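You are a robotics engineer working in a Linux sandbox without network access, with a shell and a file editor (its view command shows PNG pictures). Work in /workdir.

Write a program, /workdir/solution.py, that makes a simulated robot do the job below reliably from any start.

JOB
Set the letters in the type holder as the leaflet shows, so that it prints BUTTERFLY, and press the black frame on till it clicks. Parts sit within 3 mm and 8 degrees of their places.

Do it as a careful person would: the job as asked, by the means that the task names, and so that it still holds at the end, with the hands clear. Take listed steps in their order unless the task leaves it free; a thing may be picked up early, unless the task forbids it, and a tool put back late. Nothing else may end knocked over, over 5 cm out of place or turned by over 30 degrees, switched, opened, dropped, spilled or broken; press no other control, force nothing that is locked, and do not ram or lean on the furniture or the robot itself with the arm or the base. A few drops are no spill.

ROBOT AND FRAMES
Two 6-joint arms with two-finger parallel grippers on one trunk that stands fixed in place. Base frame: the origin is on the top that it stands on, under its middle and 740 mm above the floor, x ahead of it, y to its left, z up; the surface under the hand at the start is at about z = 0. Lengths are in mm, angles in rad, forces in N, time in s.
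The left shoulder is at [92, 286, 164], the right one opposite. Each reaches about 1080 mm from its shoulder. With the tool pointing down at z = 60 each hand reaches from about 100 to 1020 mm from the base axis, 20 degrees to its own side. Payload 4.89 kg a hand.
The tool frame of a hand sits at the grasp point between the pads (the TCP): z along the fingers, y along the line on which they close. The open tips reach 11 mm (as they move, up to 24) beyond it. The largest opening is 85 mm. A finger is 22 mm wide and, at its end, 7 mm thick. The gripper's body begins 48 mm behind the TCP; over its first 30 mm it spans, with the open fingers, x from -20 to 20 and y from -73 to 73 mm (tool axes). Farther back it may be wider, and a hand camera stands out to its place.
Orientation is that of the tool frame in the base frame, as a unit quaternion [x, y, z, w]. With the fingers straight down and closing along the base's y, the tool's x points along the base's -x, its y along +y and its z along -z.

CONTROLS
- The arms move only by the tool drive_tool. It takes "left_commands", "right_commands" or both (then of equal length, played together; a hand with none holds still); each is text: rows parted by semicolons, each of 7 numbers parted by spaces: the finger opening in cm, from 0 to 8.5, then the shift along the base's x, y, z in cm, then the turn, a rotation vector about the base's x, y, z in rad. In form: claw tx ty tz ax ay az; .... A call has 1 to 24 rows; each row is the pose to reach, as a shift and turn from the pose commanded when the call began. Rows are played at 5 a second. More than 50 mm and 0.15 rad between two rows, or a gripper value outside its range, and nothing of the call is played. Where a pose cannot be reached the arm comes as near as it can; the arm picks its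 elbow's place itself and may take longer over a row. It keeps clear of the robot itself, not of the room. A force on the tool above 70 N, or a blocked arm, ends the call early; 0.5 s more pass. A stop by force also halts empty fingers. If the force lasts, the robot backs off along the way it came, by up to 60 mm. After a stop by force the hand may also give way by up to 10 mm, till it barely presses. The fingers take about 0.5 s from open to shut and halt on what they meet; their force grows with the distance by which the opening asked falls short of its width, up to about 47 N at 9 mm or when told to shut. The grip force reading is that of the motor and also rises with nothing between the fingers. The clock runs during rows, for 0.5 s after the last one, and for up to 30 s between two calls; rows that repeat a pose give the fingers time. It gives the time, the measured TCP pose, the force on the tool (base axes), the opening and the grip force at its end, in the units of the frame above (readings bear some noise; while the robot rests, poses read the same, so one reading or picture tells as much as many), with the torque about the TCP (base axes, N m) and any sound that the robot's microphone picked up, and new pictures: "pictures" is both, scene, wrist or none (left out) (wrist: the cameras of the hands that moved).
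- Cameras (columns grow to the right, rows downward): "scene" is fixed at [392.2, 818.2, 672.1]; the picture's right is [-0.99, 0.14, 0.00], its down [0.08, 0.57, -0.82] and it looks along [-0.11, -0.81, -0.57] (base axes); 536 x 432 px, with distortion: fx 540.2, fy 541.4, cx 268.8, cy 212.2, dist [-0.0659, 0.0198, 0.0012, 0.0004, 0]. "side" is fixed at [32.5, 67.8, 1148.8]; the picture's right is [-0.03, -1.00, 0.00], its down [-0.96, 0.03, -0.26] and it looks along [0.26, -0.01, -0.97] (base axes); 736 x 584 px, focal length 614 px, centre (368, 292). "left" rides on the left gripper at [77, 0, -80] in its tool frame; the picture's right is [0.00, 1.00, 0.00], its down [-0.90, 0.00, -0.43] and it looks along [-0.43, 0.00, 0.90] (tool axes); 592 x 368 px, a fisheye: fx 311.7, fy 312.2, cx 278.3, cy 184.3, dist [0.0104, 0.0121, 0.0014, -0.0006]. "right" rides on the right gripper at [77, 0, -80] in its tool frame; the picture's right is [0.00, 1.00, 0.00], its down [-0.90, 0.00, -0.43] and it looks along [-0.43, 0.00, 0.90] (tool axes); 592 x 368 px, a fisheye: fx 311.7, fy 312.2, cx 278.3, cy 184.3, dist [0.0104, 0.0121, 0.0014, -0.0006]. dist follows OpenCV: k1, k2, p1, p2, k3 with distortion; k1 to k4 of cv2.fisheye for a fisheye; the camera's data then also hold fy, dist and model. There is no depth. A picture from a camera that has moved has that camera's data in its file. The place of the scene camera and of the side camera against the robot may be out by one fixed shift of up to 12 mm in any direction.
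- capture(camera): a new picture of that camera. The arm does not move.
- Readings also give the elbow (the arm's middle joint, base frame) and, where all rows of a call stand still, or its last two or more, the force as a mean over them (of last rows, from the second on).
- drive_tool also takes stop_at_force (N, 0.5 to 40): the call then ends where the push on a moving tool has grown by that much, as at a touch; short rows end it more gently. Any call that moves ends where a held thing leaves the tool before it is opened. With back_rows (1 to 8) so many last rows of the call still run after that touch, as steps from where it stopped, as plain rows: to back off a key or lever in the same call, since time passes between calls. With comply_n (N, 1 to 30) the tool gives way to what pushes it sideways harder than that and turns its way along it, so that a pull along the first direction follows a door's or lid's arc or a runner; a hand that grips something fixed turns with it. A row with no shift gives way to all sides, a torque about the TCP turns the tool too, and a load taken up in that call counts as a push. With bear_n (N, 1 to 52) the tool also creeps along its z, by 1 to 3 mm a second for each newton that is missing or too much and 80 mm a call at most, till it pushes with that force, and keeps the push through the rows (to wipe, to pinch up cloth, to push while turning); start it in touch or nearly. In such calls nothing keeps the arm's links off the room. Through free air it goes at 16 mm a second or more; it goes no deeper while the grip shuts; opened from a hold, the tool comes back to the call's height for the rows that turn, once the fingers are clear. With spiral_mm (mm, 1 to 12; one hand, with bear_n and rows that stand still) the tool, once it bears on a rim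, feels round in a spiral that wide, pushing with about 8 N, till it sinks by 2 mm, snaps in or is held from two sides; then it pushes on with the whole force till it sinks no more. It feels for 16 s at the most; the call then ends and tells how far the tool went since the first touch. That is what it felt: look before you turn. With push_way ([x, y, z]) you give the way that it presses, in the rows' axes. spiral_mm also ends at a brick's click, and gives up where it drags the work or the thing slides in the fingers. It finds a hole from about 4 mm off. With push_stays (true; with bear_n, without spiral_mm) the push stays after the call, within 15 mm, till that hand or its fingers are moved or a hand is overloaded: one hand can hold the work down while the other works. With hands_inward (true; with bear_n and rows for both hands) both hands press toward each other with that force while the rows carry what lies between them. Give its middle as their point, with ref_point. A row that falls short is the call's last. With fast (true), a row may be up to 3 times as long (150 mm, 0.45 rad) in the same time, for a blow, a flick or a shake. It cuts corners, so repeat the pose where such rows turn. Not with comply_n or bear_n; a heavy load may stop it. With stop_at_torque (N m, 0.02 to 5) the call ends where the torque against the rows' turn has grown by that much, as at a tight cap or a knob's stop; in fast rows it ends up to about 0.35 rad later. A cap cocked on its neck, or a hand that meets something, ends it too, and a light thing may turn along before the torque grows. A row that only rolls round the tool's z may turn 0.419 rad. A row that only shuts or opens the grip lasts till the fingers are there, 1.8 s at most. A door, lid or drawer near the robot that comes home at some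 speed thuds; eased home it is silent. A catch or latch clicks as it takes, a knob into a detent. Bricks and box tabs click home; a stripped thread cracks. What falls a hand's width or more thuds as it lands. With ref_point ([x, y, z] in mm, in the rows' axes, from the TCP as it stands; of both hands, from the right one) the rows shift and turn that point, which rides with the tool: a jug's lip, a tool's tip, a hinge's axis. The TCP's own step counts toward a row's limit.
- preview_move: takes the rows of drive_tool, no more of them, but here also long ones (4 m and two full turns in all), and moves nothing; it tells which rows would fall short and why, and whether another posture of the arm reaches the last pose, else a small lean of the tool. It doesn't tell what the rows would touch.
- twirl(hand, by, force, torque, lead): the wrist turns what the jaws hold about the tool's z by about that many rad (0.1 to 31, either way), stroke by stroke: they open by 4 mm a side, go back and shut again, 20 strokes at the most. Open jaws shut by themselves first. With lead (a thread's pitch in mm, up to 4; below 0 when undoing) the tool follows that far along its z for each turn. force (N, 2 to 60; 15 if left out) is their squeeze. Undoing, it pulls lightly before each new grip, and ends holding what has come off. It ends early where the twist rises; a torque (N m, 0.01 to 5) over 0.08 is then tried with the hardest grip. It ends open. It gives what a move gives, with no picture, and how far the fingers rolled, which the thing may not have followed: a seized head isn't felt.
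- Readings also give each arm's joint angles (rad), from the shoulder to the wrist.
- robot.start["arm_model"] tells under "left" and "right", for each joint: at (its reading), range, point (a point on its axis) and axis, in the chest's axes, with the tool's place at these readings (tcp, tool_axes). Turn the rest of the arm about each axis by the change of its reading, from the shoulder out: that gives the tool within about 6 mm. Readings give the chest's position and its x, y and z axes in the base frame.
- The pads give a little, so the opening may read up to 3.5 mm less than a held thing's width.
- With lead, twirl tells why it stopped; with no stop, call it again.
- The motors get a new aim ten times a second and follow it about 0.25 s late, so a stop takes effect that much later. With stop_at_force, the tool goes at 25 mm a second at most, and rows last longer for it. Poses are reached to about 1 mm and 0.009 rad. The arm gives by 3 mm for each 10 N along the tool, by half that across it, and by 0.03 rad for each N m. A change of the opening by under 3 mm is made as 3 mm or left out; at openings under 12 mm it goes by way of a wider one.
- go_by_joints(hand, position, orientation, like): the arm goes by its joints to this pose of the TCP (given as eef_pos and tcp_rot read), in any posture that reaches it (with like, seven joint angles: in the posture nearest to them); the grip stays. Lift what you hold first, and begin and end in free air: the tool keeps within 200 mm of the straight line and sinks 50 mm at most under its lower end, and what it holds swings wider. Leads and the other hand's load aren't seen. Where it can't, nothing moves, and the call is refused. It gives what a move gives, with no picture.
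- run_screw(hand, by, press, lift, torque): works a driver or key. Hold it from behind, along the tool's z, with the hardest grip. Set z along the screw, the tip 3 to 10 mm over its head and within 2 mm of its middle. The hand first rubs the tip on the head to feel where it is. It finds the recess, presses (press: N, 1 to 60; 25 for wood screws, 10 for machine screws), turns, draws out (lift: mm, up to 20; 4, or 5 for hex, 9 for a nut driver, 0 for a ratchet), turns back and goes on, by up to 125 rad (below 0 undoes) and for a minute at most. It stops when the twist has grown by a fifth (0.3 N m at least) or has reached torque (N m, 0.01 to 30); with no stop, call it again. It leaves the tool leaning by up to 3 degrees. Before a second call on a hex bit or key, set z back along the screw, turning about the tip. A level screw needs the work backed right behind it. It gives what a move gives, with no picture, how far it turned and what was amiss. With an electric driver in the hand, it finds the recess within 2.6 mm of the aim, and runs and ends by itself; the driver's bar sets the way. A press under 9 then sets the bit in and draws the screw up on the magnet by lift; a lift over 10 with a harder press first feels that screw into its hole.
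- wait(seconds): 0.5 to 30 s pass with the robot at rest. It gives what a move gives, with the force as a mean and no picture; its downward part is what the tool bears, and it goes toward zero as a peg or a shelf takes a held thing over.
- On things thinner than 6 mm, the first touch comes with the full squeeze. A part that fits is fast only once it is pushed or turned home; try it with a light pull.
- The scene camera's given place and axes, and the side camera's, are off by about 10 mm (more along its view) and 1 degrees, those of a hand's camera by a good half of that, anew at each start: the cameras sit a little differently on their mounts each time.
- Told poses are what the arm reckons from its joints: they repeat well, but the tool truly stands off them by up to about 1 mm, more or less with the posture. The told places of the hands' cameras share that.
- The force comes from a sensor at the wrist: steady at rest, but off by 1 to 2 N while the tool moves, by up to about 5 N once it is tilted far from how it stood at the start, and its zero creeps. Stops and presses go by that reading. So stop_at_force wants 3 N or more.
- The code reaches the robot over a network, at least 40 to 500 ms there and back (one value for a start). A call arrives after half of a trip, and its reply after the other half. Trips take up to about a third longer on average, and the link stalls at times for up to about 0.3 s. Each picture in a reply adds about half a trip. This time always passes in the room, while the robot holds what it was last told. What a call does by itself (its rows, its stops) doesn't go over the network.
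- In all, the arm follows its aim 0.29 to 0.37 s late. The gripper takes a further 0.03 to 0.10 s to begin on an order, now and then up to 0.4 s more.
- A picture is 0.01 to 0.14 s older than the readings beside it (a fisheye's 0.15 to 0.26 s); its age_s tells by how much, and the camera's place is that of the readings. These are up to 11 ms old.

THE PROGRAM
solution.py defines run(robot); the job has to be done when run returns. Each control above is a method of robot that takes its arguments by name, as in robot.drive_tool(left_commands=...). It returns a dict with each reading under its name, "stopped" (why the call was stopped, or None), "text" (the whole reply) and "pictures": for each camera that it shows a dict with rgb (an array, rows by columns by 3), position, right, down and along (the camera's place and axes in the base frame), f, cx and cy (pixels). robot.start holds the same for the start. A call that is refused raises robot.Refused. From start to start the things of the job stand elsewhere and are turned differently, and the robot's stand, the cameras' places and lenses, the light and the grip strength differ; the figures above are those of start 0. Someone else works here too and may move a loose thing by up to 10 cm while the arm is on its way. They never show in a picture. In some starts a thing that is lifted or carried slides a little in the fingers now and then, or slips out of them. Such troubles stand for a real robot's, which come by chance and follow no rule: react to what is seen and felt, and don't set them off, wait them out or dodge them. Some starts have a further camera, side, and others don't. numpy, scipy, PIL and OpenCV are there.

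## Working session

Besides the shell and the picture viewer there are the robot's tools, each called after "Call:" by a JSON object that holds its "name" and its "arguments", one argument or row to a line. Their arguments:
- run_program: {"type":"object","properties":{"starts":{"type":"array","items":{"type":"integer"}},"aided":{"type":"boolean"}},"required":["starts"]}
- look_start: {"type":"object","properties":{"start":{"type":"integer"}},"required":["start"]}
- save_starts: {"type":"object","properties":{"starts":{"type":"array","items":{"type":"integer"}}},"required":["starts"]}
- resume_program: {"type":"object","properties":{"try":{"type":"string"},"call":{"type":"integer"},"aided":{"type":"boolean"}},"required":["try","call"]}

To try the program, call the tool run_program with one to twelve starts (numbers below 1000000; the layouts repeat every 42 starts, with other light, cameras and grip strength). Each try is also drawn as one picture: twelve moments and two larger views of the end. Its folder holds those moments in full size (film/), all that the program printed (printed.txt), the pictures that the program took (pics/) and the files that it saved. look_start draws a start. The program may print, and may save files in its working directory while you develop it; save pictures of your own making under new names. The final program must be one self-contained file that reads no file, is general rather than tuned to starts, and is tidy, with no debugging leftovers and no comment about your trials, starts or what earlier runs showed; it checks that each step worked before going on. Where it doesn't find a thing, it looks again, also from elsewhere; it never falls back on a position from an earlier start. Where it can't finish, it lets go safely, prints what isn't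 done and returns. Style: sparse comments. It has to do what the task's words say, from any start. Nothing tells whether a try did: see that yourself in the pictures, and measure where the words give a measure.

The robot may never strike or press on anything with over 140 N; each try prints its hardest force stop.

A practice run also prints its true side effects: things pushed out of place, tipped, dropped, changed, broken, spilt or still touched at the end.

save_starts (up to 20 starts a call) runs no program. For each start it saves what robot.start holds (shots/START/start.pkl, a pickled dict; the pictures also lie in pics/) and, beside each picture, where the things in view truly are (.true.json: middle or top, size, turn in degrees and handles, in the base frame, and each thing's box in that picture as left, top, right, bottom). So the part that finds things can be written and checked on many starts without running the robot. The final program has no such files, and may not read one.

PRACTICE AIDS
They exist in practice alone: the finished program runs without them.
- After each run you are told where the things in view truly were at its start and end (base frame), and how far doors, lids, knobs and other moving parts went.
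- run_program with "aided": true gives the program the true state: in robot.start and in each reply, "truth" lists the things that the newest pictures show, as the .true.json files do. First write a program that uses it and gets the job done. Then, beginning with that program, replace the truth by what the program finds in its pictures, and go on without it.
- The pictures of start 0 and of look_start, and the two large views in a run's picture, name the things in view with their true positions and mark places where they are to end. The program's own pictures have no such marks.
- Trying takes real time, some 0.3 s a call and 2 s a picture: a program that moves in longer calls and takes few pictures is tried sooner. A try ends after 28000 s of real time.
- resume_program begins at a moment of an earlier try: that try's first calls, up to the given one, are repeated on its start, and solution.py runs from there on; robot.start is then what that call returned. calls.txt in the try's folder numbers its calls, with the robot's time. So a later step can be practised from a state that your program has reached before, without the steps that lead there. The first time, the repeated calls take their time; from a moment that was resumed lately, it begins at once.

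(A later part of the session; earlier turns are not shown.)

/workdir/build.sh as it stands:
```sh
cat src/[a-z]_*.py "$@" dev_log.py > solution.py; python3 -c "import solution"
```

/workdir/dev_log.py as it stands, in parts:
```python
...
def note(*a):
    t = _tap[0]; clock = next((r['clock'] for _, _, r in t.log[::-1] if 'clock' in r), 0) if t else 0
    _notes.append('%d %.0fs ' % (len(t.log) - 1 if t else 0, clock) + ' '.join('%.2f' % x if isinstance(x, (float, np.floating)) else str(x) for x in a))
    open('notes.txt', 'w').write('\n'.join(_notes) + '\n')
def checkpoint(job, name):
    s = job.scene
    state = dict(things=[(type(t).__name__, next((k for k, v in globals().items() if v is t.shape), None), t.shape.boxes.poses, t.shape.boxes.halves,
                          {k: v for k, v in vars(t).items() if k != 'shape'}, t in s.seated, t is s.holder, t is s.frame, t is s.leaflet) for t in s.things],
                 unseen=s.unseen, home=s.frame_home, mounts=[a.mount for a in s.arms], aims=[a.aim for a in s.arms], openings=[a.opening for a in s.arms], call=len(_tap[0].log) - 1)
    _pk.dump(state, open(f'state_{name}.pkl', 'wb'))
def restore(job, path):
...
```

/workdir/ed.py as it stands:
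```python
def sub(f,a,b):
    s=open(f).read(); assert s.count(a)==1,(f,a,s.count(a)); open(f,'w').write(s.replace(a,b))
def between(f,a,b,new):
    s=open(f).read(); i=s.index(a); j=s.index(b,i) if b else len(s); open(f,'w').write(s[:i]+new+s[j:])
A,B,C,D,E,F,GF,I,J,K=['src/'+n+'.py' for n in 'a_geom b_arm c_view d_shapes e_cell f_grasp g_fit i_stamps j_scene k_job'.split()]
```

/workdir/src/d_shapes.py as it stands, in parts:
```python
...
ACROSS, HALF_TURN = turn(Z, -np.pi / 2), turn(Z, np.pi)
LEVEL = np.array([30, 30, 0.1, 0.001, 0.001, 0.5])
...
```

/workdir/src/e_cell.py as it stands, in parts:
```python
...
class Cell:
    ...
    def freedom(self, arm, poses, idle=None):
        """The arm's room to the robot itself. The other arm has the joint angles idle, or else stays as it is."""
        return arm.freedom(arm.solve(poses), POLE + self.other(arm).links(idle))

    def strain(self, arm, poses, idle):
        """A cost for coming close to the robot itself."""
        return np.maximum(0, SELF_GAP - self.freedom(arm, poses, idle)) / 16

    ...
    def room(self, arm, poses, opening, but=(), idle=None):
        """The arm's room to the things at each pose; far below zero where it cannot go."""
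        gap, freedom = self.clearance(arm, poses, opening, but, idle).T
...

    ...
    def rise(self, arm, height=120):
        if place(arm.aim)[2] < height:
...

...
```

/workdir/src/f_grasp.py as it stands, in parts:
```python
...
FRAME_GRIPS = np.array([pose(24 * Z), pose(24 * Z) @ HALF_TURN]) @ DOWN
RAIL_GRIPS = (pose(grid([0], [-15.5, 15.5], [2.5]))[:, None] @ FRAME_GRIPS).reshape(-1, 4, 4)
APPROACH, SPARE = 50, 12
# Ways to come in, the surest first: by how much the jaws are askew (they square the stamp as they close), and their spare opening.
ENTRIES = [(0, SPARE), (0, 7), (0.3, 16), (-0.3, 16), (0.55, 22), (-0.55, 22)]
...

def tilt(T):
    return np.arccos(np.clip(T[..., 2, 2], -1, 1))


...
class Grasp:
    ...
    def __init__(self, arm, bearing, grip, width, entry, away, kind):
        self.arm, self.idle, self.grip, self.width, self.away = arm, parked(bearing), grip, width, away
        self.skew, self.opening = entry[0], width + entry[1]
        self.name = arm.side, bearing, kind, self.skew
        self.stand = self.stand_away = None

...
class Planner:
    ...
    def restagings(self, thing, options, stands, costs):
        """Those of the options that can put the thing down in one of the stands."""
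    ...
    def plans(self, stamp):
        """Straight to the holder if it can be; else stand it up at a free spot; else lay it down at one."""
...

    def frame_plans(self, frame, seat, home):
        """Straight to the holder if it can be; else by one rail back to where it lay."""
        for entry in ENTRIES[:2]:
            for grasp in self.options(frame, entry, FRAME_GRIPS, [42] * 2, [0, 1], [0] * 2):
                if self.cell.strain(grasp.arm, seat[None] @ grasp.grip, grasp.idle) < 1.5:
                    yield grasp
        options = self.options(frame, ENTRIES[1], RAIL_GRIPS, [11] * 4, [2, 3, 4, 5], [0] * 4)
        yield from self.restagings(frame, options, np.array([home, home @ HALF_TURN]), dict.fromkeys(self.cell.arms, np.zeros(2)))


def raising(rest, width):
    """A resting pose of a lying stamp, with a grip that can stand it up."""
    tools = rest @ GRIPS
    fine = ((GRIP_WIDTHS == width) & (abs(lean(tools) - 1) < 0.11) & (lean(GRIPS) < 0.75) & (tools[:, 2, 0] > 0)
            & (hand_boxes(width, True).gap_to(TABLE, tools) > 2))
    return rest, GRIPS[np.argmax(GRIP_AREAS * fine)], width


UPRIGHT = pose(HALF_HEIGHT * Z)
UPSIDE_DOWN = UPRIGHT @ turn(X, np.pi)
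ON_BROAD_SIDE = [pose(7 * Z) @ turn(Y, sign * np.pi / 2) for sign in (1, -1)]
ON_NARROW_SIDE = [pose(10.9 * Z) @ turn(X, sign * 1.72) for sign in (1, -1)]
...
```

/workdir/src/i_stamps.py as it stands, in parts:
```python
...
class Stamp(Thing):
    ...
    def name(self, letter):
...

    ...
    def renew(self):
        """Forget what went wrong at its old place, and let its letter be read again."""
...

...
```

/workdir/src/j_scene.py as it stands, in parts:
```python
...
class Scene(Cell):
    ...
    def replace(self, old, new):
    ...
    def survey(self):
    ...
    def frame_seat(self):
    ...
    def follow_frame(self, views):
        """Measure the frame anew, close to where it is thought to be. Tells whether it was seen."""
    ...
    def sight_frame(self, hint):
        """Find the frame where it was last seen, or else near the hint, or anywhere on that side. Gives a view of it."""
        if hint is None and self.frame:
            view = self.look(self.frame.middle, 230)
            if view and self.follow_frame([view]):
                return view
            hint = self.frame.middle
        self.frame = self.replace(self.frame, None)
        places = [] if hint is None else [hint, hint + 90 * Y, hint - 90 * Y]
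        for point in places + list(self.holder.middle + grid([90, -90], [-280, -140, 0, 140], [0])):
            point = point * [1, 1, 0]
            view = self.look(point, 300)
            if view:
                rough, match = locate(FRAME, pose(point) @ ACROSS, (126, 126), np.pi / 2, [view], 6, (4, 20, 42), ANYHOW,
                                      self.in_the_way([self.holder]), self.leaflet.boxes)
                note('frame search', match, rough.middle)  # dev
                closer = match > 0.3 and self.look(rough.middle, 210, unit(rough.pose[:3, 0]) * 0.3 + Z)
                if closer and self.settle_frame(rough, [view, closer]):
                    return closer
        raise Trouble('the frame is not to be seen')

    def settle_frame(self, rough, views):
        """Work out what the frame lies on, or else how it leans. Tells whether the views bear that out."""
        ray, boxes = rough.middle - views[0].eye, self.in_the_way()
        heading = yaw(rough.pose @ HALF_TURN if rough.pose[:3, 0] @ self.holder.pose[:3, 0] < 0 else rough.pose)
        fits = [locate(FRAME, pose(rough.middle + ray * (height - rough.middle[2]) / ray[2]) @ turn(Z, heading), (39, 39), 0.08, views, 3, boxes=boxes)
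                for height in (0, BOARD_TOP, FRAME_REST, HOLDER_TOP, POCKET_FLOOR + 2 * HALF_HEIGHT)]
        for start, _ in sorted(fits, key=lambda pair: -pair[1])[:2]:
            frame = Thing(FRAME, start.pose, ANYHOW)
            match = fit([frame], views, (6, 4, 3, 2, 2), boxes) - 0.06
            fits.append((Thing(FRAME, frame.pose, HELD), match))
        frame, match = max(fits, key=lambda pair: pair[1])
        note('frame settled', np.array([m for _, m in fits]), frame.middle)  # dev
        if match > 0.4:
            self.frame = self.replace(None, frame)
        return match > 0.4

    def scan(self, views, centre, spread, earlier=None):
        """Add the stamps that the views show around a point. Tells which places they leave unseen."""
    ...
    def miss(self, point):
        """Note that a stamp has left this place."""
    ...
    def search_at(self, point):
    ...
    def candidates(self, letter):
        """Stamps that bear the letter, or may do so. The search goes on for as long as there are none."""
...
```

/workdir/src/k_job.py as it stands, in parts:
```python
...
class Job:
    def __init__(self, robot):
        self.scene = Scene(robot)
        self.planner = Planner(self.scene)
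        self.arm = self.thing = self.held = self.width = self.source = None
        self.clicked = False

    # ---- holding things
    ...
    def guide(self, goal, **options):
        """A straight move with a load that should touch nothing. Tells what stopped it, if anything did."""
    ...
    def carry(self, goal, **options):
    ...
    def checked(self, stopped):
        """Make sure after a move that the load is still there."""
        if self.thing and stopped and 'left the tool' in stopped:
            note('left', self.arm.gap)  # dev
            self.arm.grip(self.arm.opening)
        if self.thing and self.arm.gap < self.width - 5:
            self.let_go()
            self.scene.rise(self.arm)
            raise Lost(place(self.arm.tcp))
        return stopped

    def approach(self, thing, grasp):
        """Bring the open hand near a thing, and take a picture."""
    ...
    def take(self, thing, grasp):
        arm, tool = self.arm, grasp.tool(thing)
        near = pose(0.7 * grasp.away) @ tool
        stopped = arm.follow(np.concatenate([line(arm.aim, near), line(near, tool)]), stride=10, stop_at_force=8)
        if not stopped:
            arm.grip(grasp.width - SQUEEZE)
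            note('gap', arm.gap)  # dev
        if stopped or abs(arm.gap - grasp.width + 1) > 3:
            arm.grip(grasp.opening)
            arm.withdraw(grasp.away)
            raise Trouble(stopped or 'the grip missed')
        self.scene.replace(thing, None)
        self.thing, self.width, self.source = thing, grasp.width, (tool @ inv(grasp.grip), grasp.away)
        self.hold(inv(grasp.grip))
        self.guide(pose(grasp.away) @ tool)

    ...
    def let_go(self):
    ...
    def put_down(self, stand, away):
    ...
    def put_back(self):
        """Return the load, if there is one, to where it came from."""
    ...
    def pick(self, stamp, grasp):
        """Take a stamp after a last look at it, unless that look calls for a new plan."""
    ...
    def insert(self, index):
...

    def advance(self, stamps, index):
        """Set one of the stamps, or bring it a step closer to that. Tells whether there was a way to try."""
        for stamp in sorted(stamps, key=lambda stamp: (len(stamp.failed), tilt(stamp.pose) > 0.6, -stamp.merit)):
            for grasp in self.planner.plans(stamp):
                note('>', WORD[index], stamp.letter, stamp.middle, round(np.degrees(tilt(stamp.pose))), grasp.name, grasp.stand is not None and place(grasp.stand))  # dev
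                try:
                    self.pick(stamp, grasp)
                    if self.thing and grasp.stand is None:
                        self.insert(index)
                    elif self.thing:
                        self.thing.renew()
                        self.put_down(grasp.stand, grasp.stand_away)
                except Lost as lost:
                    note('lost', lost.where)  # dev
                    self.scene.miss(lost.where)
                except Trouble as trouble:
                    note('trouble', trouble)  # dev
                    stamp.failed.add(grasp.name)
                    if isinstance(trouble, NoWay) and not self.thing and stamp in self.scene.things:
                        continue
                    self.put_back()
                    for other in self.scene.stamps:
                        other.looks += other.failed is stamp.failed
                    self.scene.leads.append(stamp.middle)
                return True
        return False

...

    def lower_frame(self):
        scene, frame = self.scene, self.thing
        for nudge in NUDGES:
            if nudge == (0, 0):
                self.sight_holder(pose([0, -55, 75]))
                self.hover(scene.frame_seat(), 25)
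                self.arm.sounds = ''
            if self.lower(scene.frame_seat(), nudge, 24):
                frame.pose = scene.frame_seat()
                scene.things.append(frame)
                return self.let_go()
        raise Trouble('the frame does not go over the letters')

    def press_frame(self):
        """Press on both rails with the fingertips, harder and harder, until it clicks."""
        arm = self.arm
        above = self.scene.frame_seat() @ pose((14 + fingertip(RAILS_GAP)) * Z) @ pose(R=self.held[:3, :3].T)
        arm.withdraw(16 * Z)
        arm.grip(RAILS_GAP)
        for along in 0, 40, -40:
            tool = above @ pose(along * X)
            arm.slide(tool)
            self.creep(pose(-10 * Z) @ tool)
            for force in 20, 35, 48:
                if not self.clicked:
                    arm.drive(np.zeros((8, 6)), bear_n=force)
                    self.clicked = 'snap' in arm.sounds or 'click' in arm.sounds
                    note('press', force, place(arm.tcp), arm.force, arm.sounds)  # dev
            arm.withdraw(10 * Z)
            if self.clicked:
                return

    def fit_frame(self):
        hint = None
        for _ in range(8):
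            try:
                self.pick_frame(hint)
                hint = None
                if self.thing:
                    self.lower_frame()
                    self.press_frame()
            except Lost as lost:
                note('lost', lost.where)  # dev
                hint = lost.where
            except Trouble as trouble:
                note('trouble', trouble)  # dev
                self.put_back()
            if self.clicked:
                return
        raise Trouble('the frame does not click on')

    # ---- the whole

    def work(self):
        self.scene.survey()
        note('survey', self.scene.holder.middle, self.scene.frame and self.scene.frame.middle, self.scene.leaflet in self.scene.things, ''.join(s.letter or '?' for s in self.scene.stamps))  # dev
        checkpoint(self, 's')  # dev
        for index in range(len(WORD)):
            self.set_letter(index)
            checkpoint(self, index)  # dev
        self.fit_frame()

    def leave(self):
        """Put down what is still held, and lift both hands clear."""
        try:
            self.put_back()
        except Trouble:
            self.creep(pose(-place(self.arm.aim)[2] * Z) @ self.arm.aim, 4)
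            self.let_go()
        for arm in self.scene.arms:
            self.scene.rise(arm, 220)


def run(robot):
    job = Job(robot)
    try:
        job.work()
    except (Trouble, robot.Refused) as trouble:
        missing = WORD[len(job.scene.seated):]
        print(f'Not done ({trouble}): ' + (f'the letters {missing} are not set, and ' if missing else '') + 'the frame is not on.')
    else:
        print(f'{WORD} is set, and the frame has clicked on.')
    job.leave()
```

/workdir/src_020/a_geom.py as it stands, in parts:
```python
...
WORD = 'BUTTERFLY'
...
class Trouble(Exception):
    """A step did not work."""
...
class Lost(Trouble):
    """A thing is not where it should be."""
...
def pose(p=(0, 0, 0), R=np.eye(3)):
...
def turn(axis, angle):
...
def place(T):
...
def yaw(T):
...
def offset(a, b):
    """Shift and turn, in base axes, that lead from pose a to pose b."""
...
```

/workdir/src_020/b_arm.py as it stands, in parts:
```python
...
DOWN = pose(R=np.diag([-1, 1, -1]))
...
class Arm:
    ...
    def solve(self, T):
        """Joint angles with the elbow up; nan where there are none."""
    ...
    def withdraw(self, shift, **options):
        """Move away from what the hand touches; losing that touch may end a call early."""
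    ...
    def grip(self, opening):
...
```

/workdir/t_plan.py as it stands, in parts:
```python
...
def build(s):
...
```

View /workdir/v/a.png

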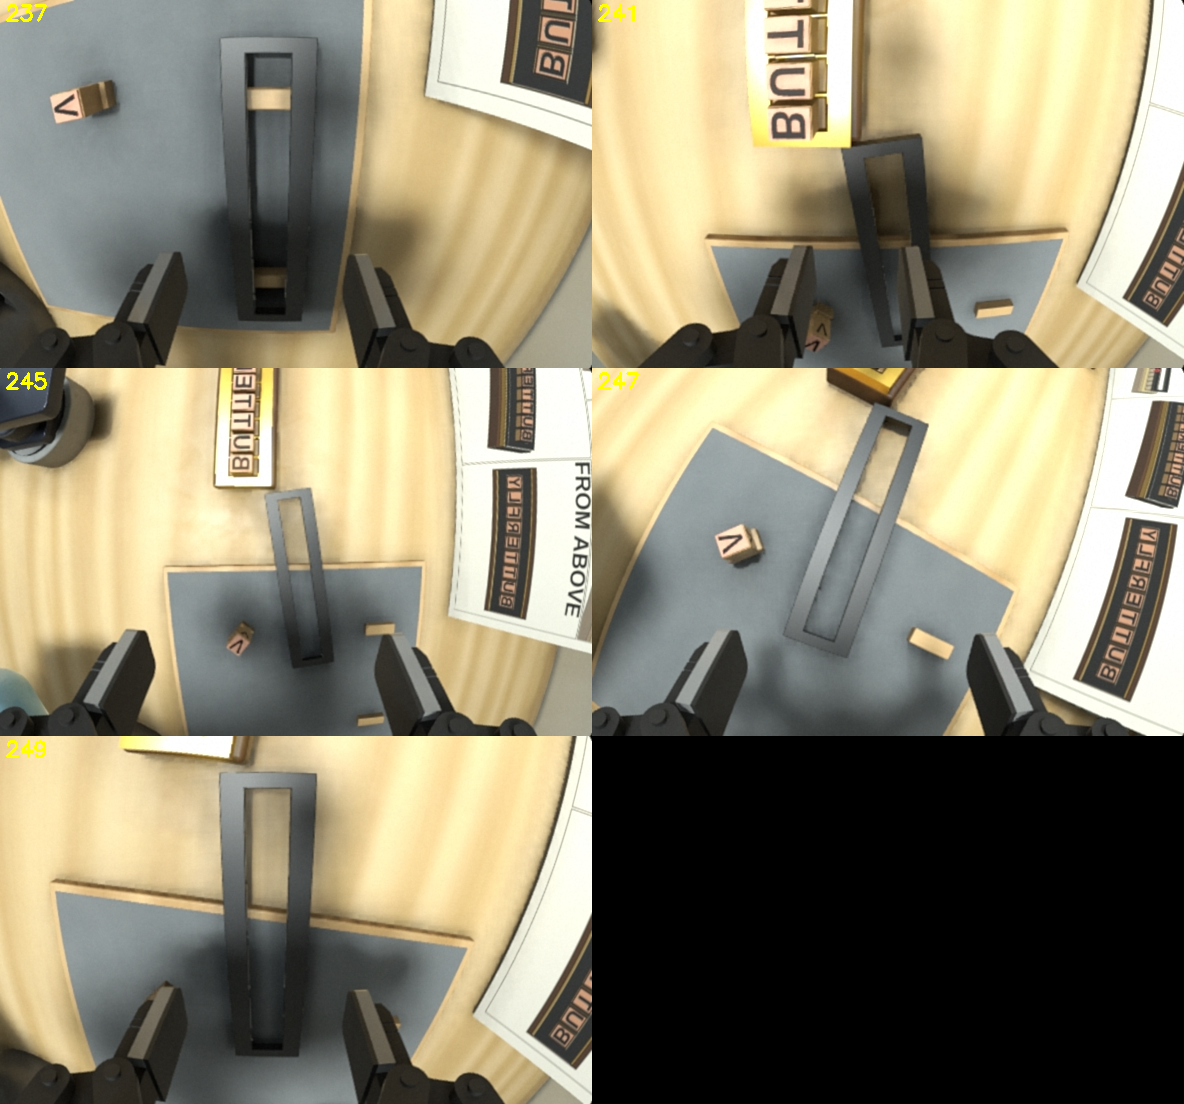

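```bash
cd /workdir && cat x_frame.py; ls runs | grep 85; tail -22 runs/02[12]*85*/notes.txt | sed 's/  */ /g' | cut -c1-110 | tail -30
```

```text
def run(robot):
    job = Job(robot); restore(job, '/workdir/runs/020_start85/state_8.pkl')
    for a in job.scene.arms: a.aim, a.opening = a.tcp, a.gap
    job.scene.frame = job.scene.replace(job.scene.frame, job.scene.frame)
    job.scene.frame.pose = pose([266.6, 51.8, 0]) @ ACROSS
    job.fit_frame(); job.leave()
020_start85
021_start85
022_start85
313 1196s press 35 [274.5 97.7 63.5] [-4.5 2.8 36.5] 
314 1199s press 52 [274.5 97.6 63.4] [-4.5 5.2 51.8] 
316 1201s STOP stopped in row 1 (left hand): the held thing left the tool; the commanded pose is now the 
319 1206s press 20 [272.1 18.9 63.5] [-3.3 4.2 19. ] 
320 1208s press 35 [272.2 18.9 63.1] [-5.3 7. 35. ] 
321 1211s press 52 [272.8 18.1 63.1] [-8.3 7.4 53.5] 
323 1214s STOP stopped in row 1 (left hand): the held thing left the tool; the commanded pose is now the 
326 1218s press 20 [272.4 58.9 63.4] [-3.4 3.4 20.3] 
327 1221s press 35 [272. 58.8 63.5] [-8. 5.3 34.6] 
328 1223s press 52 [272.1 58.6 63.4] [-9. 8.2 50.4] 
330 1225s STOP stopped in row 1 (left hand): the held thing left the tool; the commanded pose is now the 
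330 1225s Traceback (most recent call last):
 File "solution.py", line 1891, in run
 try: _run(t)
 ~~~~^^^
 File "solution.py", line 1847, in run
 job.fit_frame(); job.leave()
 ~~~~~~~~~~~~~^^
 File "solution.py", line 1808, in fit_frame
 raise Trouble('the frame does not click on')
<run_path>.Trouble: the frame does not click on
```

```bash
cd /workdir && python - <<'EOF'
from ed import *
sub(F,"""APPROACH, SPARE = 50, 12
""","""END_GRIPS = np.array([end @ pose([70, 0, 6]) @ turn(Y, 0.8) @ DOWN @ pose(-17 * Z) @ roll
                      for end, roll in itertools.product((pose(), HALF_TURN), repeat=2)])
APPROACH, SPARE = 50, 12
""")
sub(F,"""def tilt(T):""","""def toppling():
    \"\"\"Tool poses that lay the frame on its other face: its far end drags on the board while it pivots between the pads.\"\"\"
    share = np.linspace(0, 1, 8)
    slant = 0.43 + share * (np.pi / 2 - 0.43)
    held_end = np.column_stack([170 * np.sin(slant) - 100, 0 * share, 154 * np.cos(slant) + 6 * share])
    return pose(held_end) @ turn(Y, 1.2 * (1 - share)) @ DOWN @ pose(-17 * Z)


def tilt(T):""")
between(F,"    def frame_plans(self","\n\ndef raising",'''    def frame_plans(self, frame, seat, home):
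        """Straight to the seat, if one is given and that can be; else back to where it lay, if need be by one rail."""
        stands = np.array([home, home @ HALF_TURN]), dict.fromkeys(self.cell.arms, np.zeros(2))
        for entry in ENTRIES[:2]:
            options = self.options(frame, entry, FRAME_GRIPS, [42] * 2, [0, 1], [0] * 2)
            if seat is None:
                yield from self.restagings(frame, options, *stands)
            else:
                yield from (grasp for grasp in options if self.cell.strain(grasp.arm, seat[None] @ grasp.grip, grasp.idle) < 1.5)
        yield from self.restagings(frame, self.options(frame, ENTRIES[1], RAIL_GRIPS, [11] * 4, [2, 3, 4, 5], [0] * 4), *stands)

    def flips(self, frame):
        """Ways to take the frame by one end and turn it over where it lies."""
        for grasp in self.options(frame, ENTRIES[0], END_GRIPS, [42] * 4, [6, 7, 8, 9], [0] * 4):
            for stand in frame.pose, frame.pose @ HALF_TURN:
                path = stand @ toppling() @ (HALF_TURN if grasp.grip[2, 0] > 0 else pose())
                joints = grasp.arm.solve(path)
                if self.cell.room(grasp.arm, path, grasp.opening, [frame], grasp.idle).min() > 3 and abs(np.diff(joints, axis=0)).max() < 0.6:
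                    grasp.path = path
                    yield grasp
''')
sub(F,"self.stand = self.stand_away = None","self.stand = self.stand_away = self.path = None")

sub(K,"""        self.clicked = False
""","""        self.clicked, self.mishaps = False, []
""")
sub(K,"""            self.let_go()
            self.scene.rise(self.arm)
            raise Lost""","""            self.mishaps.append(place(self.arm.tcp))
            self.let_go()
            self.scene.rise(self.arm)
            raise Lost""")
sub(K,"""            arm.grip(grasp.opening)
            arm.withdraw(grasp.away)
""","""            self.mishaps.append(thing.middle)
            arm.grip(grasp.opening)
            arm.withdraw(grasp.away)
""")
between(K,"    def advance(self","    def lower_frame",'''    def advance(self, stamps, deliver):
        """Deliver one of the stamps, or bring it a step closer to that. Tells whether there was a way to try."""
        for stamp in sorted(stamps, key=lambda stamp: (len(stamp.failed), tilt(stamp.pose) > 0.6, -stamp.merit)):
            for grasp in self.planner.plans(stamp):
                note('>', stamp.letter, stamp.middle, round(np.degrees(tilt(stamp.pose))), grasp.name, grasp.stand is not None and place(grasp.stand))  # dev
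                try:
                    self.pick(stamp, grasp)
                    if self.thing and grasp.stand is None:
                        deliver()
                    elif self.thing:
                        self.thing.renew()
                        self.put_down(grasp.stand, grasp.stand_away)
                except Lost as lost:
                    note('lost', lost.where)  # dev
                    self.scene.miss(lost.where)
                except Trouble as trouble:
                    note('trouble', trouble)  # dev
                    stamp.failed.add(grasp.name)
                    if isinstance(trouble, NoWay) and not self.thing and stamp in self.scene.things:
                        continue
                    self.put_back()
                    for other in self.scene.stamps:
                        other.looks += other.failed is stamp.failed
                    self.scene.leads.append(stamp.middle)
                return True
        return False

    def bring(self, letter, deliver, done):
        """Find a stamp with the letter, stand it up if need be, and deliver it."""
        stuck = 0
        for _ in range(25):
            stamps = self.scene.candidates(letter)
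            if not done() and not self.advance(stamps, deliver):
                stuck += 1
                if stuck > 3:
                    raise Trouble(f'no arm can take the stamp {letter}')
                for stamp in stamps:
                    stamp.failed.clear()
                    stamp.looks += 1
                    self.scene.leads.append(stamp.middle)
            if done():
                return
        raise Trouble(f'too many attempts with the stamp {letter}')

    def set_letter(self, index):
        self.bring(WORD[index], lambda: self.insert(index), lambda: len(self.scene.seated) > index)

    def restore_spare(self, letter, home):
        """After a mishap near a spare stamp, see that it stands as it stood."""
        def in_place():
            misses = [offset(home, stamp.pose) for stamp in self.scene.stamps if stamp.letter == letter]
            return any(norm(miss[:3]) < 35 and norm(miss[3:]) < 0.4 for miss in misses)

        if any(norm((mishap - place(home))[:2]) < 170 for mishap in self.mishaps):
            self.scene.leads = [place(home)]
            self.bring(letter, lambda: self.put_down(home, APPROACH * Z), in_place)

    # ---- the frame

    def pick_frame(self, plans, earlier_view):
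        """Take the frame in the first of these ways that the arm can come in for."""
        scene = self.scene
        for grasp in plans:
            note('> frame', scene.frame.middle, yaw(scene.frame.pose), grasp.name)  # dev
            try:
                view = self.approach(scene.frame, grasp)
            except NoWay:
                continue
            if not scene.follow_frame([view] if scene.frame.slack is LEVEL else [earlier_view, view]):
                raise Lost(scene.frame.middle)
            self.take(scene.frame, grasp)
            return grasp
        raise Trouble('no arm can take the frame')

    def turn_frame_over(self, path):
        frame = self.thing
        self.carry(pose(20 * Z) @ path[0])
        for tool in path:
            stopped = self.guide(tool, stride=15) and self.guide(tool, stride=15)
            note('topple', place(self.arm.tcp), self.arm.force, self.arm.gap, str(stopped)[:50])  # dev
        self.let_go()
        self.scene.things.append(frame)
        self.arm.withdraw(APPROACH * Z)

''')
between(K,"    def fit_frame(self)","    def leave(self)",'''    def fit_frame(self):
        """A frame that has fallen and then does not click lies on its wrong face: it goes back to its rest to be turned over."""
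        scene, planner = self.scene, self.planner
        hint, fallen, upside_down = None, False, False
        for _ in range(14):
            try:
                view, hint = scene.sight_frame(hint), None
                if upside_down and norm(scene.frame.middle - place(scene.frame_home)) < 25:
                    self.turn_frame_over(self.pick_frame(planner.flips(scene.frame), view).path)
                    upside_down = False
                    continue
                seat = None if upside_down else scene.frame_seat()
                grasp = self.pick_frame(planner.frame_plans(scene.frame, seat, scene.frame_home), view)
                if grasp.stand is None:
                    self.lower_frame()
                    self.press_frame()
                    upside_down = fallen
                else:
                    scene.frame.slack = LEVEL
                    self.put_down(grasp.stand, grasp.stand_away)
            except Lost as lost:
                note('lost', lost.where)  # dev
                hint, fallen, upside_down = lost.where, True, False
            except Trouble as trouble:
                note('trouble', trouble)  # dev
                self.put_back()
            if self.clicked:
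                return
        raise Trouble('the frame does not click on')

    # ---- the whole

    def work(self):
        self.scene.survey()
        spares = {stamp.letter: stamp.pose for stamp in self.scene.stamps if stamp.likeness > 0.85 and stamp.letter not in WORD}
        note('survey', self.scene.holder.middle, self.scene.frame and self.scene.frame.middle, self.scene.leaflet in self.scene.things, ''.join(s.letter or '?' for s in self.scene.stamps), *spares)  # dev
        checkpoint(self, 's')  # dev
        for index in range(len(WORD)):
            self.set_letter(index)
            checkpoint(self, index)  # dev
        self.fit_frame()
        for letter, home in spares.items():
            self.restore_spare(letter, home)

''')
sub(K,"""        missing = WORD[len(job.scene.seated):]
        print(f'Not done ({trouble}): ' + (f'the letters {missing} are not set, and ' if missing else '') + 'the frame is not on.')
""","""        missing = WORD[len(job.scene.seated):]
        left = 'a spare stamp may be out of place' if job.clicked else 'the frame is not on'
        print(f'Not done ({trouble}): ' + (f'the letters {missing} are not set, and ' if missing else '') + left + '.')
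""")
sub(J,"""                if closer and self.settle_frame(rough, [view, closer]):
                    return closer
""","""                if closer and self.settle_frame(rough, [view, closer]):
                    self.search_at(self.frame.middle)
                    return closer
""")
sub(J,"""            self.frame = self.replace(None, frame)
        return match > 0.4
""","""            self.frame = self.replace(None, frame)
            self.frame_home = frame.pose if self.frame_home is None else self.frame_home
        return match > 0.4
""")
EOF
cat t_plan.py | head -50; grep -n "lost\|frame search" runs/020_start85/notes.txt | head -4
```

```text
import time,pickle,sys; t0=time.time()
from dev import *
G={}; exec(source('abcdef'),G); globals().update(G)
from tr import truth
np.set_printoptions(suppress=True, precision=1, linewidth=200)
def tyaw(t): return turn(Z,np.radians(t['yaw']))
def build(s):
    c=Cell(FakeRobot(pickle.load(open(f'shots/{s}/start.pkl','rb')))); c.unseen=np.zeros((0,3))
    T=truth(s)+(truth(s+42) if s<4 else []); D={t['name']:t for t in T}; S={}
    def flat(t,z=0): return pose([*t['centre'][:2],z])@tyaw(t)
    fr=D['clamp frame']; 
    h=np.array(D['type holder']['centre']) if 'type holder' in D else np.array([round((fr['centre'][0]-130-17)/50)*50+17,round((fr['centre'][1]+265-3)/50)*50+3,0])
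    c.holder=Thing(HOLDER,pose(h*[1,1,0])@ACROSS); c.frame=Thing(FRAME,flat(fr,17))
    c.things+=[c.holder,c.frame,Thing(BOARD,flat(fr)@pose(-80*Y)@turn(Z,np.pi/2))]
    c.things.append(Thing(BOARD,flat(D['letter board'])@turn(Z,np.pi/2) if 'letter board' in D else pose(h*[1,1,0]+[40,255,0])))
    lf=Thing(LEAFLET,(flat(D['stamp leaflet'])@turn(Z,np.pi/2) if 'stamp leaflet' in D else pose(h*[1,1,0]+[310,0,0]))@pose(-96*X))
    c.things+=[lf,Thing(WALL,lf.pose@pose(180*X)),Thing(WALL,pose(h*[0,1,0]-650*Y)@ACROSS)]
    c.things.append(Thing(Shape([],Boxes.spanning((-90,60,-20,90,0,55),(50,140,-75,50,0,55))),pose(h*[1,1,0]+[40,527,0])))
    for t in T:
        if t['name'].startswith('letter') and t['name'].endswith('stamp'): S[t['name'],tuple(t['centre'])]=t
    stamps=[]
    for t in S.values():
        P=pose(t['centre'])@tyaw(t); P[2,3]+=0.5*(t['tilt']==0)
        if t['tilt']==0: alts=[P]
        elif t['tilt']==90: alts=[P@turn(Y,a) for a in (np.pi/2,-np.pi/2)]
        elif t['tilt']==99: alts=[P@turn(X,a) for a in (1.72,-1.72)]
        else: alts=[P@turn(X,a*np.radians(t['tilt'])) for a in (1,-1)]
        st=Thing(STAMP,alts[0]); st.alts=alts; st.name=t['name'][7]; st.failed=set(); st.t=t; stamps.append(st)
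    c.things+=stamps
    for a in c.arms: a.joints=parked()
    return c,stamps
if __name__=='__main__':
  for s in ([int(a) for a in sys.argv[2:]] or list(range(42)))[int(sys.argv[1])::2]:
    c,stamps=build(s); P=Planner(c); out=[]; t0=time.time()
    for st in sorted([x for x in stamps if x.name not in 'apv'],key=lambda x:'buterfly'.index(x.name)):
        for T in st.alts:
            st.pose=T; g=next(P.plans(st),None)
            tag=f"{st.name}({st.middle[0]:.0f},{st.middle[1]:.0f} T{st.t['tilt']})"
            if g is None: out.append(tag+':NONE')
            else:
                tool=g.tool(st)
                fr=c.freedom(g.arm,tool[None],g.idle)[0]
                if fr<22 or getattr(g,'skew',0): out.append(tag+f":{g.arm.side[0]} f{fr:.0f} k{g.skew} w{g.width} l{lean(tool):.1f} a{GRIP_AREAS[abs(GRIPS-g.grip).sum((1,2)).argmin()]}")
        c.things.remove(st)
    if out: print(s,' '.join(out))
3:33 124s lost [307.59 443.49  17.76]
75:131 347s lost [259.8  86.  119.7]
152:237 617s lost [266.6  51.8 119.5]
153:238 620s frame search 0.67 [344.44  52.3   -1.16]
```

```bash
cd /workdir && cat > t_flip.py <<'EOF'
from t_plan import *
for s in range(42):
    try: c,stamps=build(s)
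    except Exception as e: print(s,'?',end='; '); continue
    c.things=[t for t in c.things if t not in stamps or t.name in 'apv']; P=Planner(c)
    gs=[(g.arm.side[0],g.name[2],round(float(c.freedom(g.arm,g.path,g.idle).min()))) for g in P.flips(c.frame)]
    print(s,len(gs),gs[:1],end='; ')
EOF
python t_flip.py
cat > x_frame.py <<'EOF'
def run(robot):
    job = Job(robot); restore(job, '/workdir/runs/020_start85/state_8.pkl')
    for a in job.scene.arms: a.aim, a.opening = a.tcp, a.gap
    sight = job.scene.sight_frame
    def first(hint):
        job.scene.sight_frame = sight
        raise Lost(np.array([266.6, 51.8, 119]))
    job.scene.sight_frame = first
    job.fit_frame(); job.leave()
EOF
bash build.sh x_frame.py
```

```text
0 14 [('r', 6, 51)]; 1 11 [('r', 8, 42)]; 2 11 [('r', 9, 51)]; 3 14 [('r', 6, 41)]; 4 14 [('r', 6, 50)]; 5 11 [('r', 9, 49)]; 6 14 [('r', 6, 35)]; 7 12 [('r', 8, 16)]; 8 14 [('r', 6, 38)]; 9 14 [('r', 6, 39)]; 10 14 [('r', 6, 45)]; 11 14 [('r', 6, 35)]; 12 14 [('r', 6, 42)]; 13 11 [('r', 9, 61)]; 14 14 [('r', 6, 24)]; 15 14 [('r', 6, 57)]; 16 14 [('r', 6, 31)]; 17 14 [('r', 6, 46)]; 18 11 [('r', 9, 32)]; 19 14 [('r', 6, 36)]; 20 14 [('r', 6, 46)]; 21 14 [('r', 6, 33)]; 22 14 [('r', 6, 40)]; 23 14 [('r', 6, 22)]; 24 14 [('r', 6, 40)]; 25 14 [('r', 6, 33)]; 26 14 [('r', 6, 47)]; 27 14 [('r', 6, 35)]; 28 11 [('r', 9, 54)]; 29 14 [('r', 6, 49)]; 30 14 [('r', 6, 49)]; 31 14 [('r', 6, 37)]; 32 14 [('r', 6, 41)]; 33 14 [('r', 6, 37)]; 34 14 [('r', 8, 17)]; 35 10 [('r', 6, 22)]; 36 14 [('r', 6, 46)]; 37 14 [('r', 9, 19)]; 38 14 [('r', 6, 34)]; 39 14 [('r', 6, 38)]; 40 14 [('r', 6, 41)]; 41 14 [('r', 6, 40)]; 
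```

Call:
{"name": "resume_program", "arguments": {
  "try": "020_start85",
  "call": 237
}}

```text
start 85: the program ran to its end; ended at 799 s after 87 calls; force stops 1, the hardest at 77 N; side effects: none; picture: runs/028_start85/film.png
truly, at the start (base frame, mm): letter b stamp middle [308.0, 444.0, 19.0], turned 18.0 degrees; letter u stamp middle [93.0, -207.0, 15.0], turned -178.0 degrees; letter t stamp middle [84.0, 221.0, 15.0], turned 93.0 degrees; letter t stamp middle [270.0, -115.0, 23.0], turned -27.0 degrees; letter e stamp middle [363.0, 277.0, 23.0], turned 74.0 degrees; letter r stamp middle [199.0, 206.0, 23.0], turned -57.0 degrees; letter f stamp middle [143.0, -82.0, 11.0], turned 65.0 degrees; letter l stamp middle [206.0, 301.0, 23.0], turned 47.0 degrees; letter y stamp middle [331.0, 323.0, 23.0], turned 52.0 degrees; clamp frame middle [392.0, -220.0, 21.0], turned -92.0 degrees; stamp leaflet middle [568.0, 95.0, 133.0], turned -89.0 degrees; floral fabric middle [337.0, 580.0, 24.0], its own corners [[270.0, 670.0, 5.0], [211.0, 574.0, 0.0], [350.0, 491.0, 26.0], [460.0, 493.0, 1.0]], 23% lying open; letter a stamp middle [307.0, 378.0, 23.0], turned -90.0 degrees; letter board middle [307.0, 308.0, 4.0], turned -90.0 degrees; type holder middle [267.0, 53.0, 16.0], turned -90.0 degrees; letter p stamp middle [307.0, 238.0, 23.0], turned -83.0 degrees
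truly, at the end (base frame, mm): letter b stamp middle [267.0, -15.0, 37.0], turned -90.0 degrees; letter u stamp middle [267.0, 1.0, 37.0], turned -90.0 degrees; letter t stamp middle [267.0, 36.0, 37.0], turned -90.0 degrees; letter t stamp middle [267.0, 18.0, 37.0], turned -90.0 degrees; letter e stamp middle [267.0, 53.0, 37.0], turned -90.0 degrees; letter r stamp middle [267.0, 70.0, 37.0], turned -90.0 degrees; letter f stamp middle [267.0, 87.0, 37.0], turned -90.0 degrees; letter l stamp middle [267.0, 105.0, 37.0], turned -90.0 degrees; letter y stamp middle [267.0, 122.0, 37.0], turned -90.0 degrees; clamp frame middle [267.0, 53.0, 36.0], turned 90.0 degrees; type holder middle [267.0, 53.0, 16.0], turned -90.0 degrees; letter p stamp middle [307.0, 238.0, 23.0], turned -83.0 degrees; letter v stamp middle [300.0, -156.0, 23.0], turned -87.0 degrees; stamp leaflet middle [568.0, 95.0, 133.0], turned -89.0 degrees; letter board middle [307.0, 308.0, 4.0], turned -90.0 degrees; type board middle [312.0, -216.0, 9.0], turned -92.0 degrees
calls 88 real 238 cpu 18
```

```bash
cd /workdir && sed 's/  */ /g' runs/028_start85/notes.txt | grep -v "holder\|gap" | cut -c1-120
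```

```text
0 617s lost [266.6 51.8 119. ]
1 620s frame search 0.66 [344.37 51.78 -0.38]
2 628s frame settled [0.7 0.5 0.27 0.32 0.21 0.66 0.66] [344.3 51.81 -0.09]
3 631s > frame [344.3 51.81 -0.09] -1.57 ('right', 0.7, 0, 0)
4 635s frame 0.83 [ 0.24 0.4 -0.02 0. -0. 0. ]
9 646s hold [0.84 0.84] [ 0.06 -0.18 -0.72 0.01 0. 0. ]
13 654s down (0, 0) [-0.87 -0.04 -0.08]
19 663s press 20 [267.4 52.5 64. ] [ 0.3 -4.6 18.4] 
20 666s press 35 [267.8 52.9 63.5] [-1.4 -8.4 34.2] 
21 667s STOP stopped in row 5 (right hand): the force on the tool passed its limit at 77 N (the reading
21 667s press 48 [267.3 53.3 63.4] [0. 0.7 3.5] 
25 674s press 20 [267.9 92.6 63.7] [-0.4 -4.8 21.4] 
26 677s press 35 [268.1 92.6 63.7] [-1.5 -8.1 35. ] 
27 679s press 48 [268.5 92.8 63.6] [ -3.9 -11.2 47.5] 
29 681s STOP stopped in row 1 (right hand): the held thing left the tool; the commanded pose is now the
32 686s press 20 [267.2 11.9 63.7] [-2.4 -4.1 19.5] 
33 689s press 35 [267.3 12. 63.6] [-2. -7.3 35.1] 
34 691s press 48 [267.1 12.1 63.7] [ -5.6 -10.7 48.4] 
36 693s STOP stopped in row 1 (right hand): the held thing left the tool; the commanded pose is now the
37 696s frame 0.81 [ 0.2 1.54 -0.07 0. 0. 0. ]
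37 696s > frame [267.03 53.7 31.29] -1.57 ('right', 0.7, 0, 0)
38 698s frame 0.78 [ 0.2 0.33 0.03 -0. 0. -0. ]
42 708s hold [0.76 0.76] [ 0. -0.49 0.11 0.01 0.01 -0. ]
44 713s put [0.39 0.21 0.33]
47 718s frame 0.51 [-0.91 -0.35 0.01 -0. 0. 0. ]
47 718s > frame [ 391.73 -219.87 16.79] -1.61 ('right', 0.7, 8, 0)
50 726s frame 0.57 [ 0.12 -0.23 -0.07 0. 0. -0. ]
57 741s topple [ 391.7 -206.4 163.1] [-1. -0.7 0.7] 41.90 None
58 743s topple [ 391.8 -229.6 155.4] [-0.8 -0.4 5.7] 41.90 None
59 744s topple [ 391.1 -250.5 144.2] [-0.4 -3.9 9.3] 41.90 None
60 746s topple [ 390.7 -266.4 125.8] [ 0.2 -2.9 6.2] 41.90 None
61 748s topple [ 389.8 -279.2 107.4] [ 0.4 -3.5 5.5] 41.90 None
62 749s topple [ 389.3 -286.4 85.8] [ 0.3 -0.1 4.3] 41.90 None
63 751s topple [ 389.3 -289.5 63.3] [1.2 1.8 3.3] 41.90 None
64 753s topple [ 389.2 -289.4 39.7] [ 0.5 -1.8 5.2] 41.90 None
67 758s frame 0.54 [ 0.34 1.25 0.05 -0. 0. 0. ]
67 758s > frame [ 392.19 -218.85 16.78] -1.61 ('right', 0.7, 0, 0)
69 766s frame 0.59 [-0.06 -0.62 -0. -0. 0. 0. ]
73 776s hold [0.84 0.84] [ 0.04 0.3 0.34 -0.01 0.01 -0. ]
77 784s down (0, 0) [-0.57 -0.21 1.92]
83 793s press 20 [268. 54. 64.9] [-2.2 -1.4 18.6] 
84 796s HEARD snap
84 796s press 35 [267.6 53.6 63.5] [-3.9 -6.9 34.1] snap
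```

View /workdir/runs/028_start85/film.png

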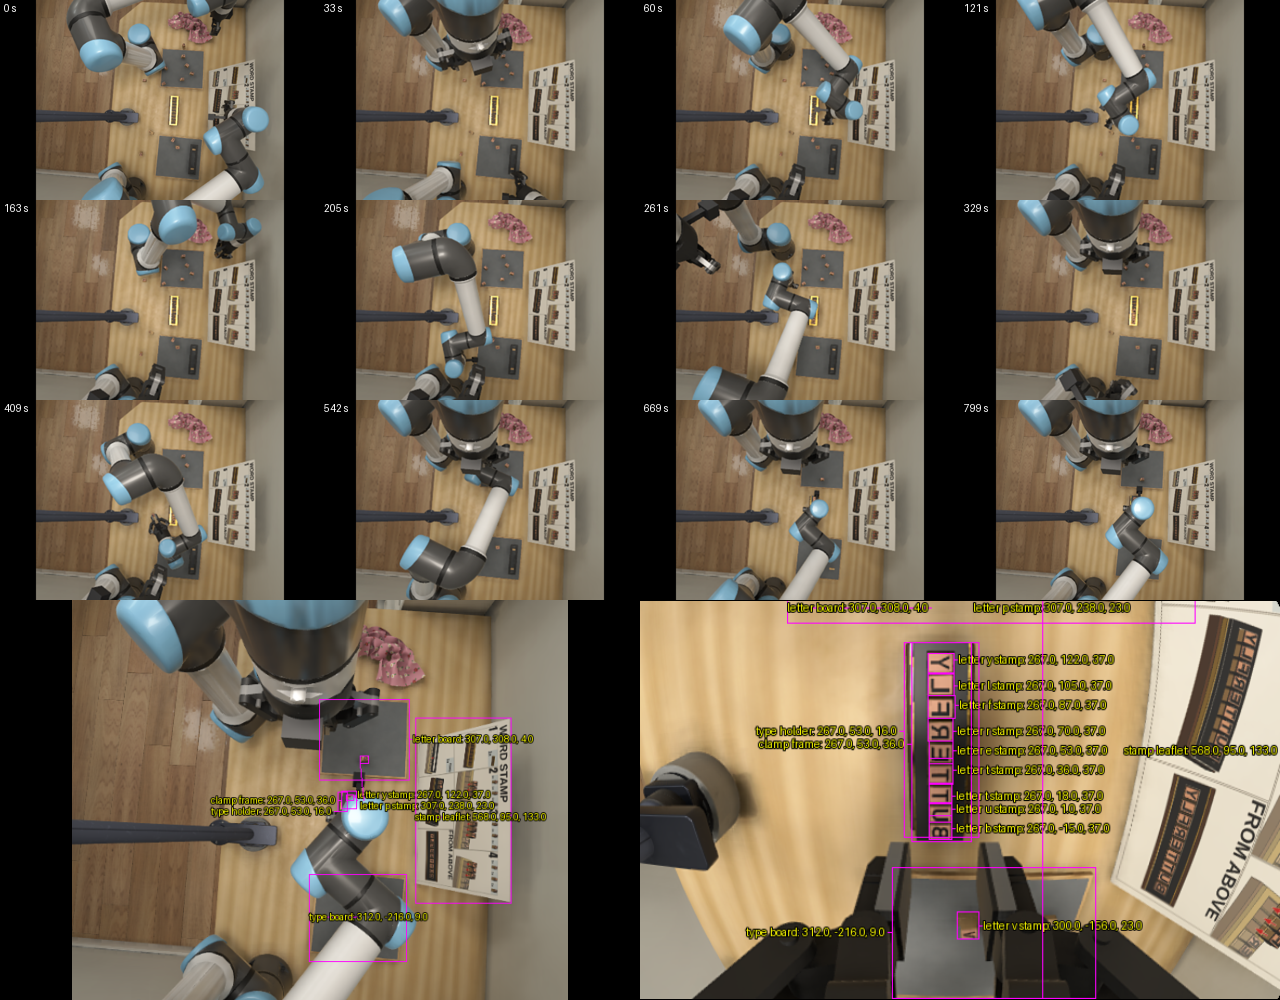

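```bash
cd /workdir && python - <<'EOF'
from ed import *
sub(K,"for force in 20, 35, 48:","for force in range(16, 49, 8):")
sub(K,"""            stopped = self.guide(tool, stride=15) and self.guide(tool, stride=15)
            note('topple', place(self.arm.tcp), self.arm.force, self.arm.gap, str(stopped)[:50])  # dev
""","""            if self.guide(tool, stride=15) and self.guide(tool, stride=15):
                raise Trouble('the frame does not pivot')
""")
EOF
cat > x_spare.py <<'EOF'
def run(robot):
    job = Job(robot); restore(job, '/workdir/runs/027_start107/state_8.pkl')
    for a in job.scene.arms: a.aim, a.opening = a.tcp, a.gap
    spares = {stamp.letter: stamp.pose for stamp in job.scene.stamps if stamp.likeness > 0.85 and stamp.letter not in WORD}
    print(list(spares))
    job.mishaps.append(np.array([240, -111, 120.]))
    sight = job.scene.sight_frame
    def first(hint):
        job.scene.sight_frame = sight
        raise Lost(job.mishaps[0])
    job.scene.sight_frame = first
    job.fit_frame()
    for letter, home in spares.items():
        job.restore_spare(letter, home)
    job.leave()
EOF
bash build.sh x_spare.py
```

```text
(no output)
```

Call:
{"name": "resume_program", "arguments": {
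  "try": "027_start107",
  "call": 241
}}

```text
start 107: the program ran to its end; ended at 726 s after 38 calls; force stops 0; side effects: none; picture: runs/029_start107/film.png
truly, at the start (base frame, mm): letter b stamp middle [317.0, 328.0, 23.0], turned -114.0 degrees; letter u stamp middle [123.0, -272.0, 7.0], turned -116.0 degrees; letter t stamp middle [158.0, 253.0, 23.0], turned -141.0 degrees; letter t stamp middle [250.0, -348.0, 23.0], turned -117.0 degrees; letter e stamp middle [284.0, 112.0, 7.0], turned -1.0 degrees; letter r stamp middle [112.0, 138.0, 15.0], turned -177.0 degrees; letter f stamp middle [140.0, -217.0, 23.0], turned 3.0 degrees; letter l stamp middle [61.0, 229.0, 15.0], turned 26.0 degrees; letter y stamp middle [395.0, 225.0, 23.0], turned 27.0 degrees; clamp frame middle [350.0, -269.0, 21.0], turned -88.0 degrees; stamp leaflet middle [527.0, 3.0, 133.0], turned -90.0 degrees; floral fabric middle [287.0, 530.0, 24.0], its own corners [[220.0, 620.0, 5.0], [161.0, 524.0, 0.0], [300.0, 441.0, 26.0], [410.0, 443.0, 1.0]], 23% lying open; type holder middle [217.0, 3.0, 16.0], turned -90.0 degrees; letter p stamp middle [277.0, 186.0, 23.0], turned -81.0 degrees; letter a stamp middle [271.0, 326.0, 23.0], turned -88.0 degrees; letter v stamp middle [253.0, -212.0, 23.0], turned -83.0 degrees
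truly, at the end (base frame, mm): letter b stamp middle [217.0, -66.0, 37.0], turned -90.0 degrees; letter u stamp middle [217.0, -49.0, 37.0], turned -90.0 degrees; letter t stamp middle [217.0, -15.0, 37.0], turned -91.0 degrees; letter t stamp middle [217.0, -32.0, 37.0], turned -90.0 degrees; letter e stamp middle [217.0, 3.0, 37.0], turned -91.0 degrees; letter r stamp middle [217.0, 19.0, 37.0], turned -91.0 degrees; letter f stamp middle [218.0, 37.0, 37.0], turned -91.0 degrees; letter l stamp middle [218.0, 54.0, 37.0], turned -91.0 degrees; letter y stamp middle [218.0, 71.0, 37.0], turned -90.0 degrees; clamp frame middle [217.0, 2.0, 36.0], turned -91.0 degrees; letter v stamp middle [251.0, -213.0, 23.0], turned -91.0 degrees; type board middle [270.0, -271.0, 9.0], turned -88.0 degrees; type holder middle [217.0, 2.0, 16.0], turned -90.0 degrees; stamp leaflet middle [527.0, 3.0, 133.0], turned -90.0 degrees
['P', 'A', 'V']
calls 39 real 111 cpu 17
```

```bash
cd /workdir && sed 's/  */ /g' runs/029_start107/notes.txt | grep -v "holder\|gap" | cut -c1-120 | tail -14; bash build.sh
```

```text
12 665s hold [0.8 0.8] [ 0.04 0.4 -0.98 -0. -0. 0. ]
16 674s down (0, 0) [-0.02 -0.08 2. ]
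22 683s press 16 [218. 2.5 64.9] [-3.1 -3.2 17.1] 
23 685s press 24 [217.8 2.7 64.8] [-2. -4.2 22.8] 
24 688s HEARD snap
24 688s press 32 [218.7 2.4 63.9] [-2.6 -6.8 32.6] snap
25 690s STOP stopped in row 1 (right hand): the held thing left the tool; the commanded pose is now the
27 694s search V V213,-219:0.85 ?344,-215:0.52
27 694s > V [ 213.01 -219.36 23.5 ] 0 ('left', 0.7, 'setting', 0) False
29 703s seen V 0.55 0.98 [ 0.16 0.36 -0. 0. -0. -0.01]
33 716s STOP stopped in row 22 (left hand): the held thing left the tool; the commanded pose is now the
33 716s left 9.10
36 720s lost [ 252.4 -208.7 120.2]
37 723s search V ?344,-215:0.56 V251,-213:1.04
```

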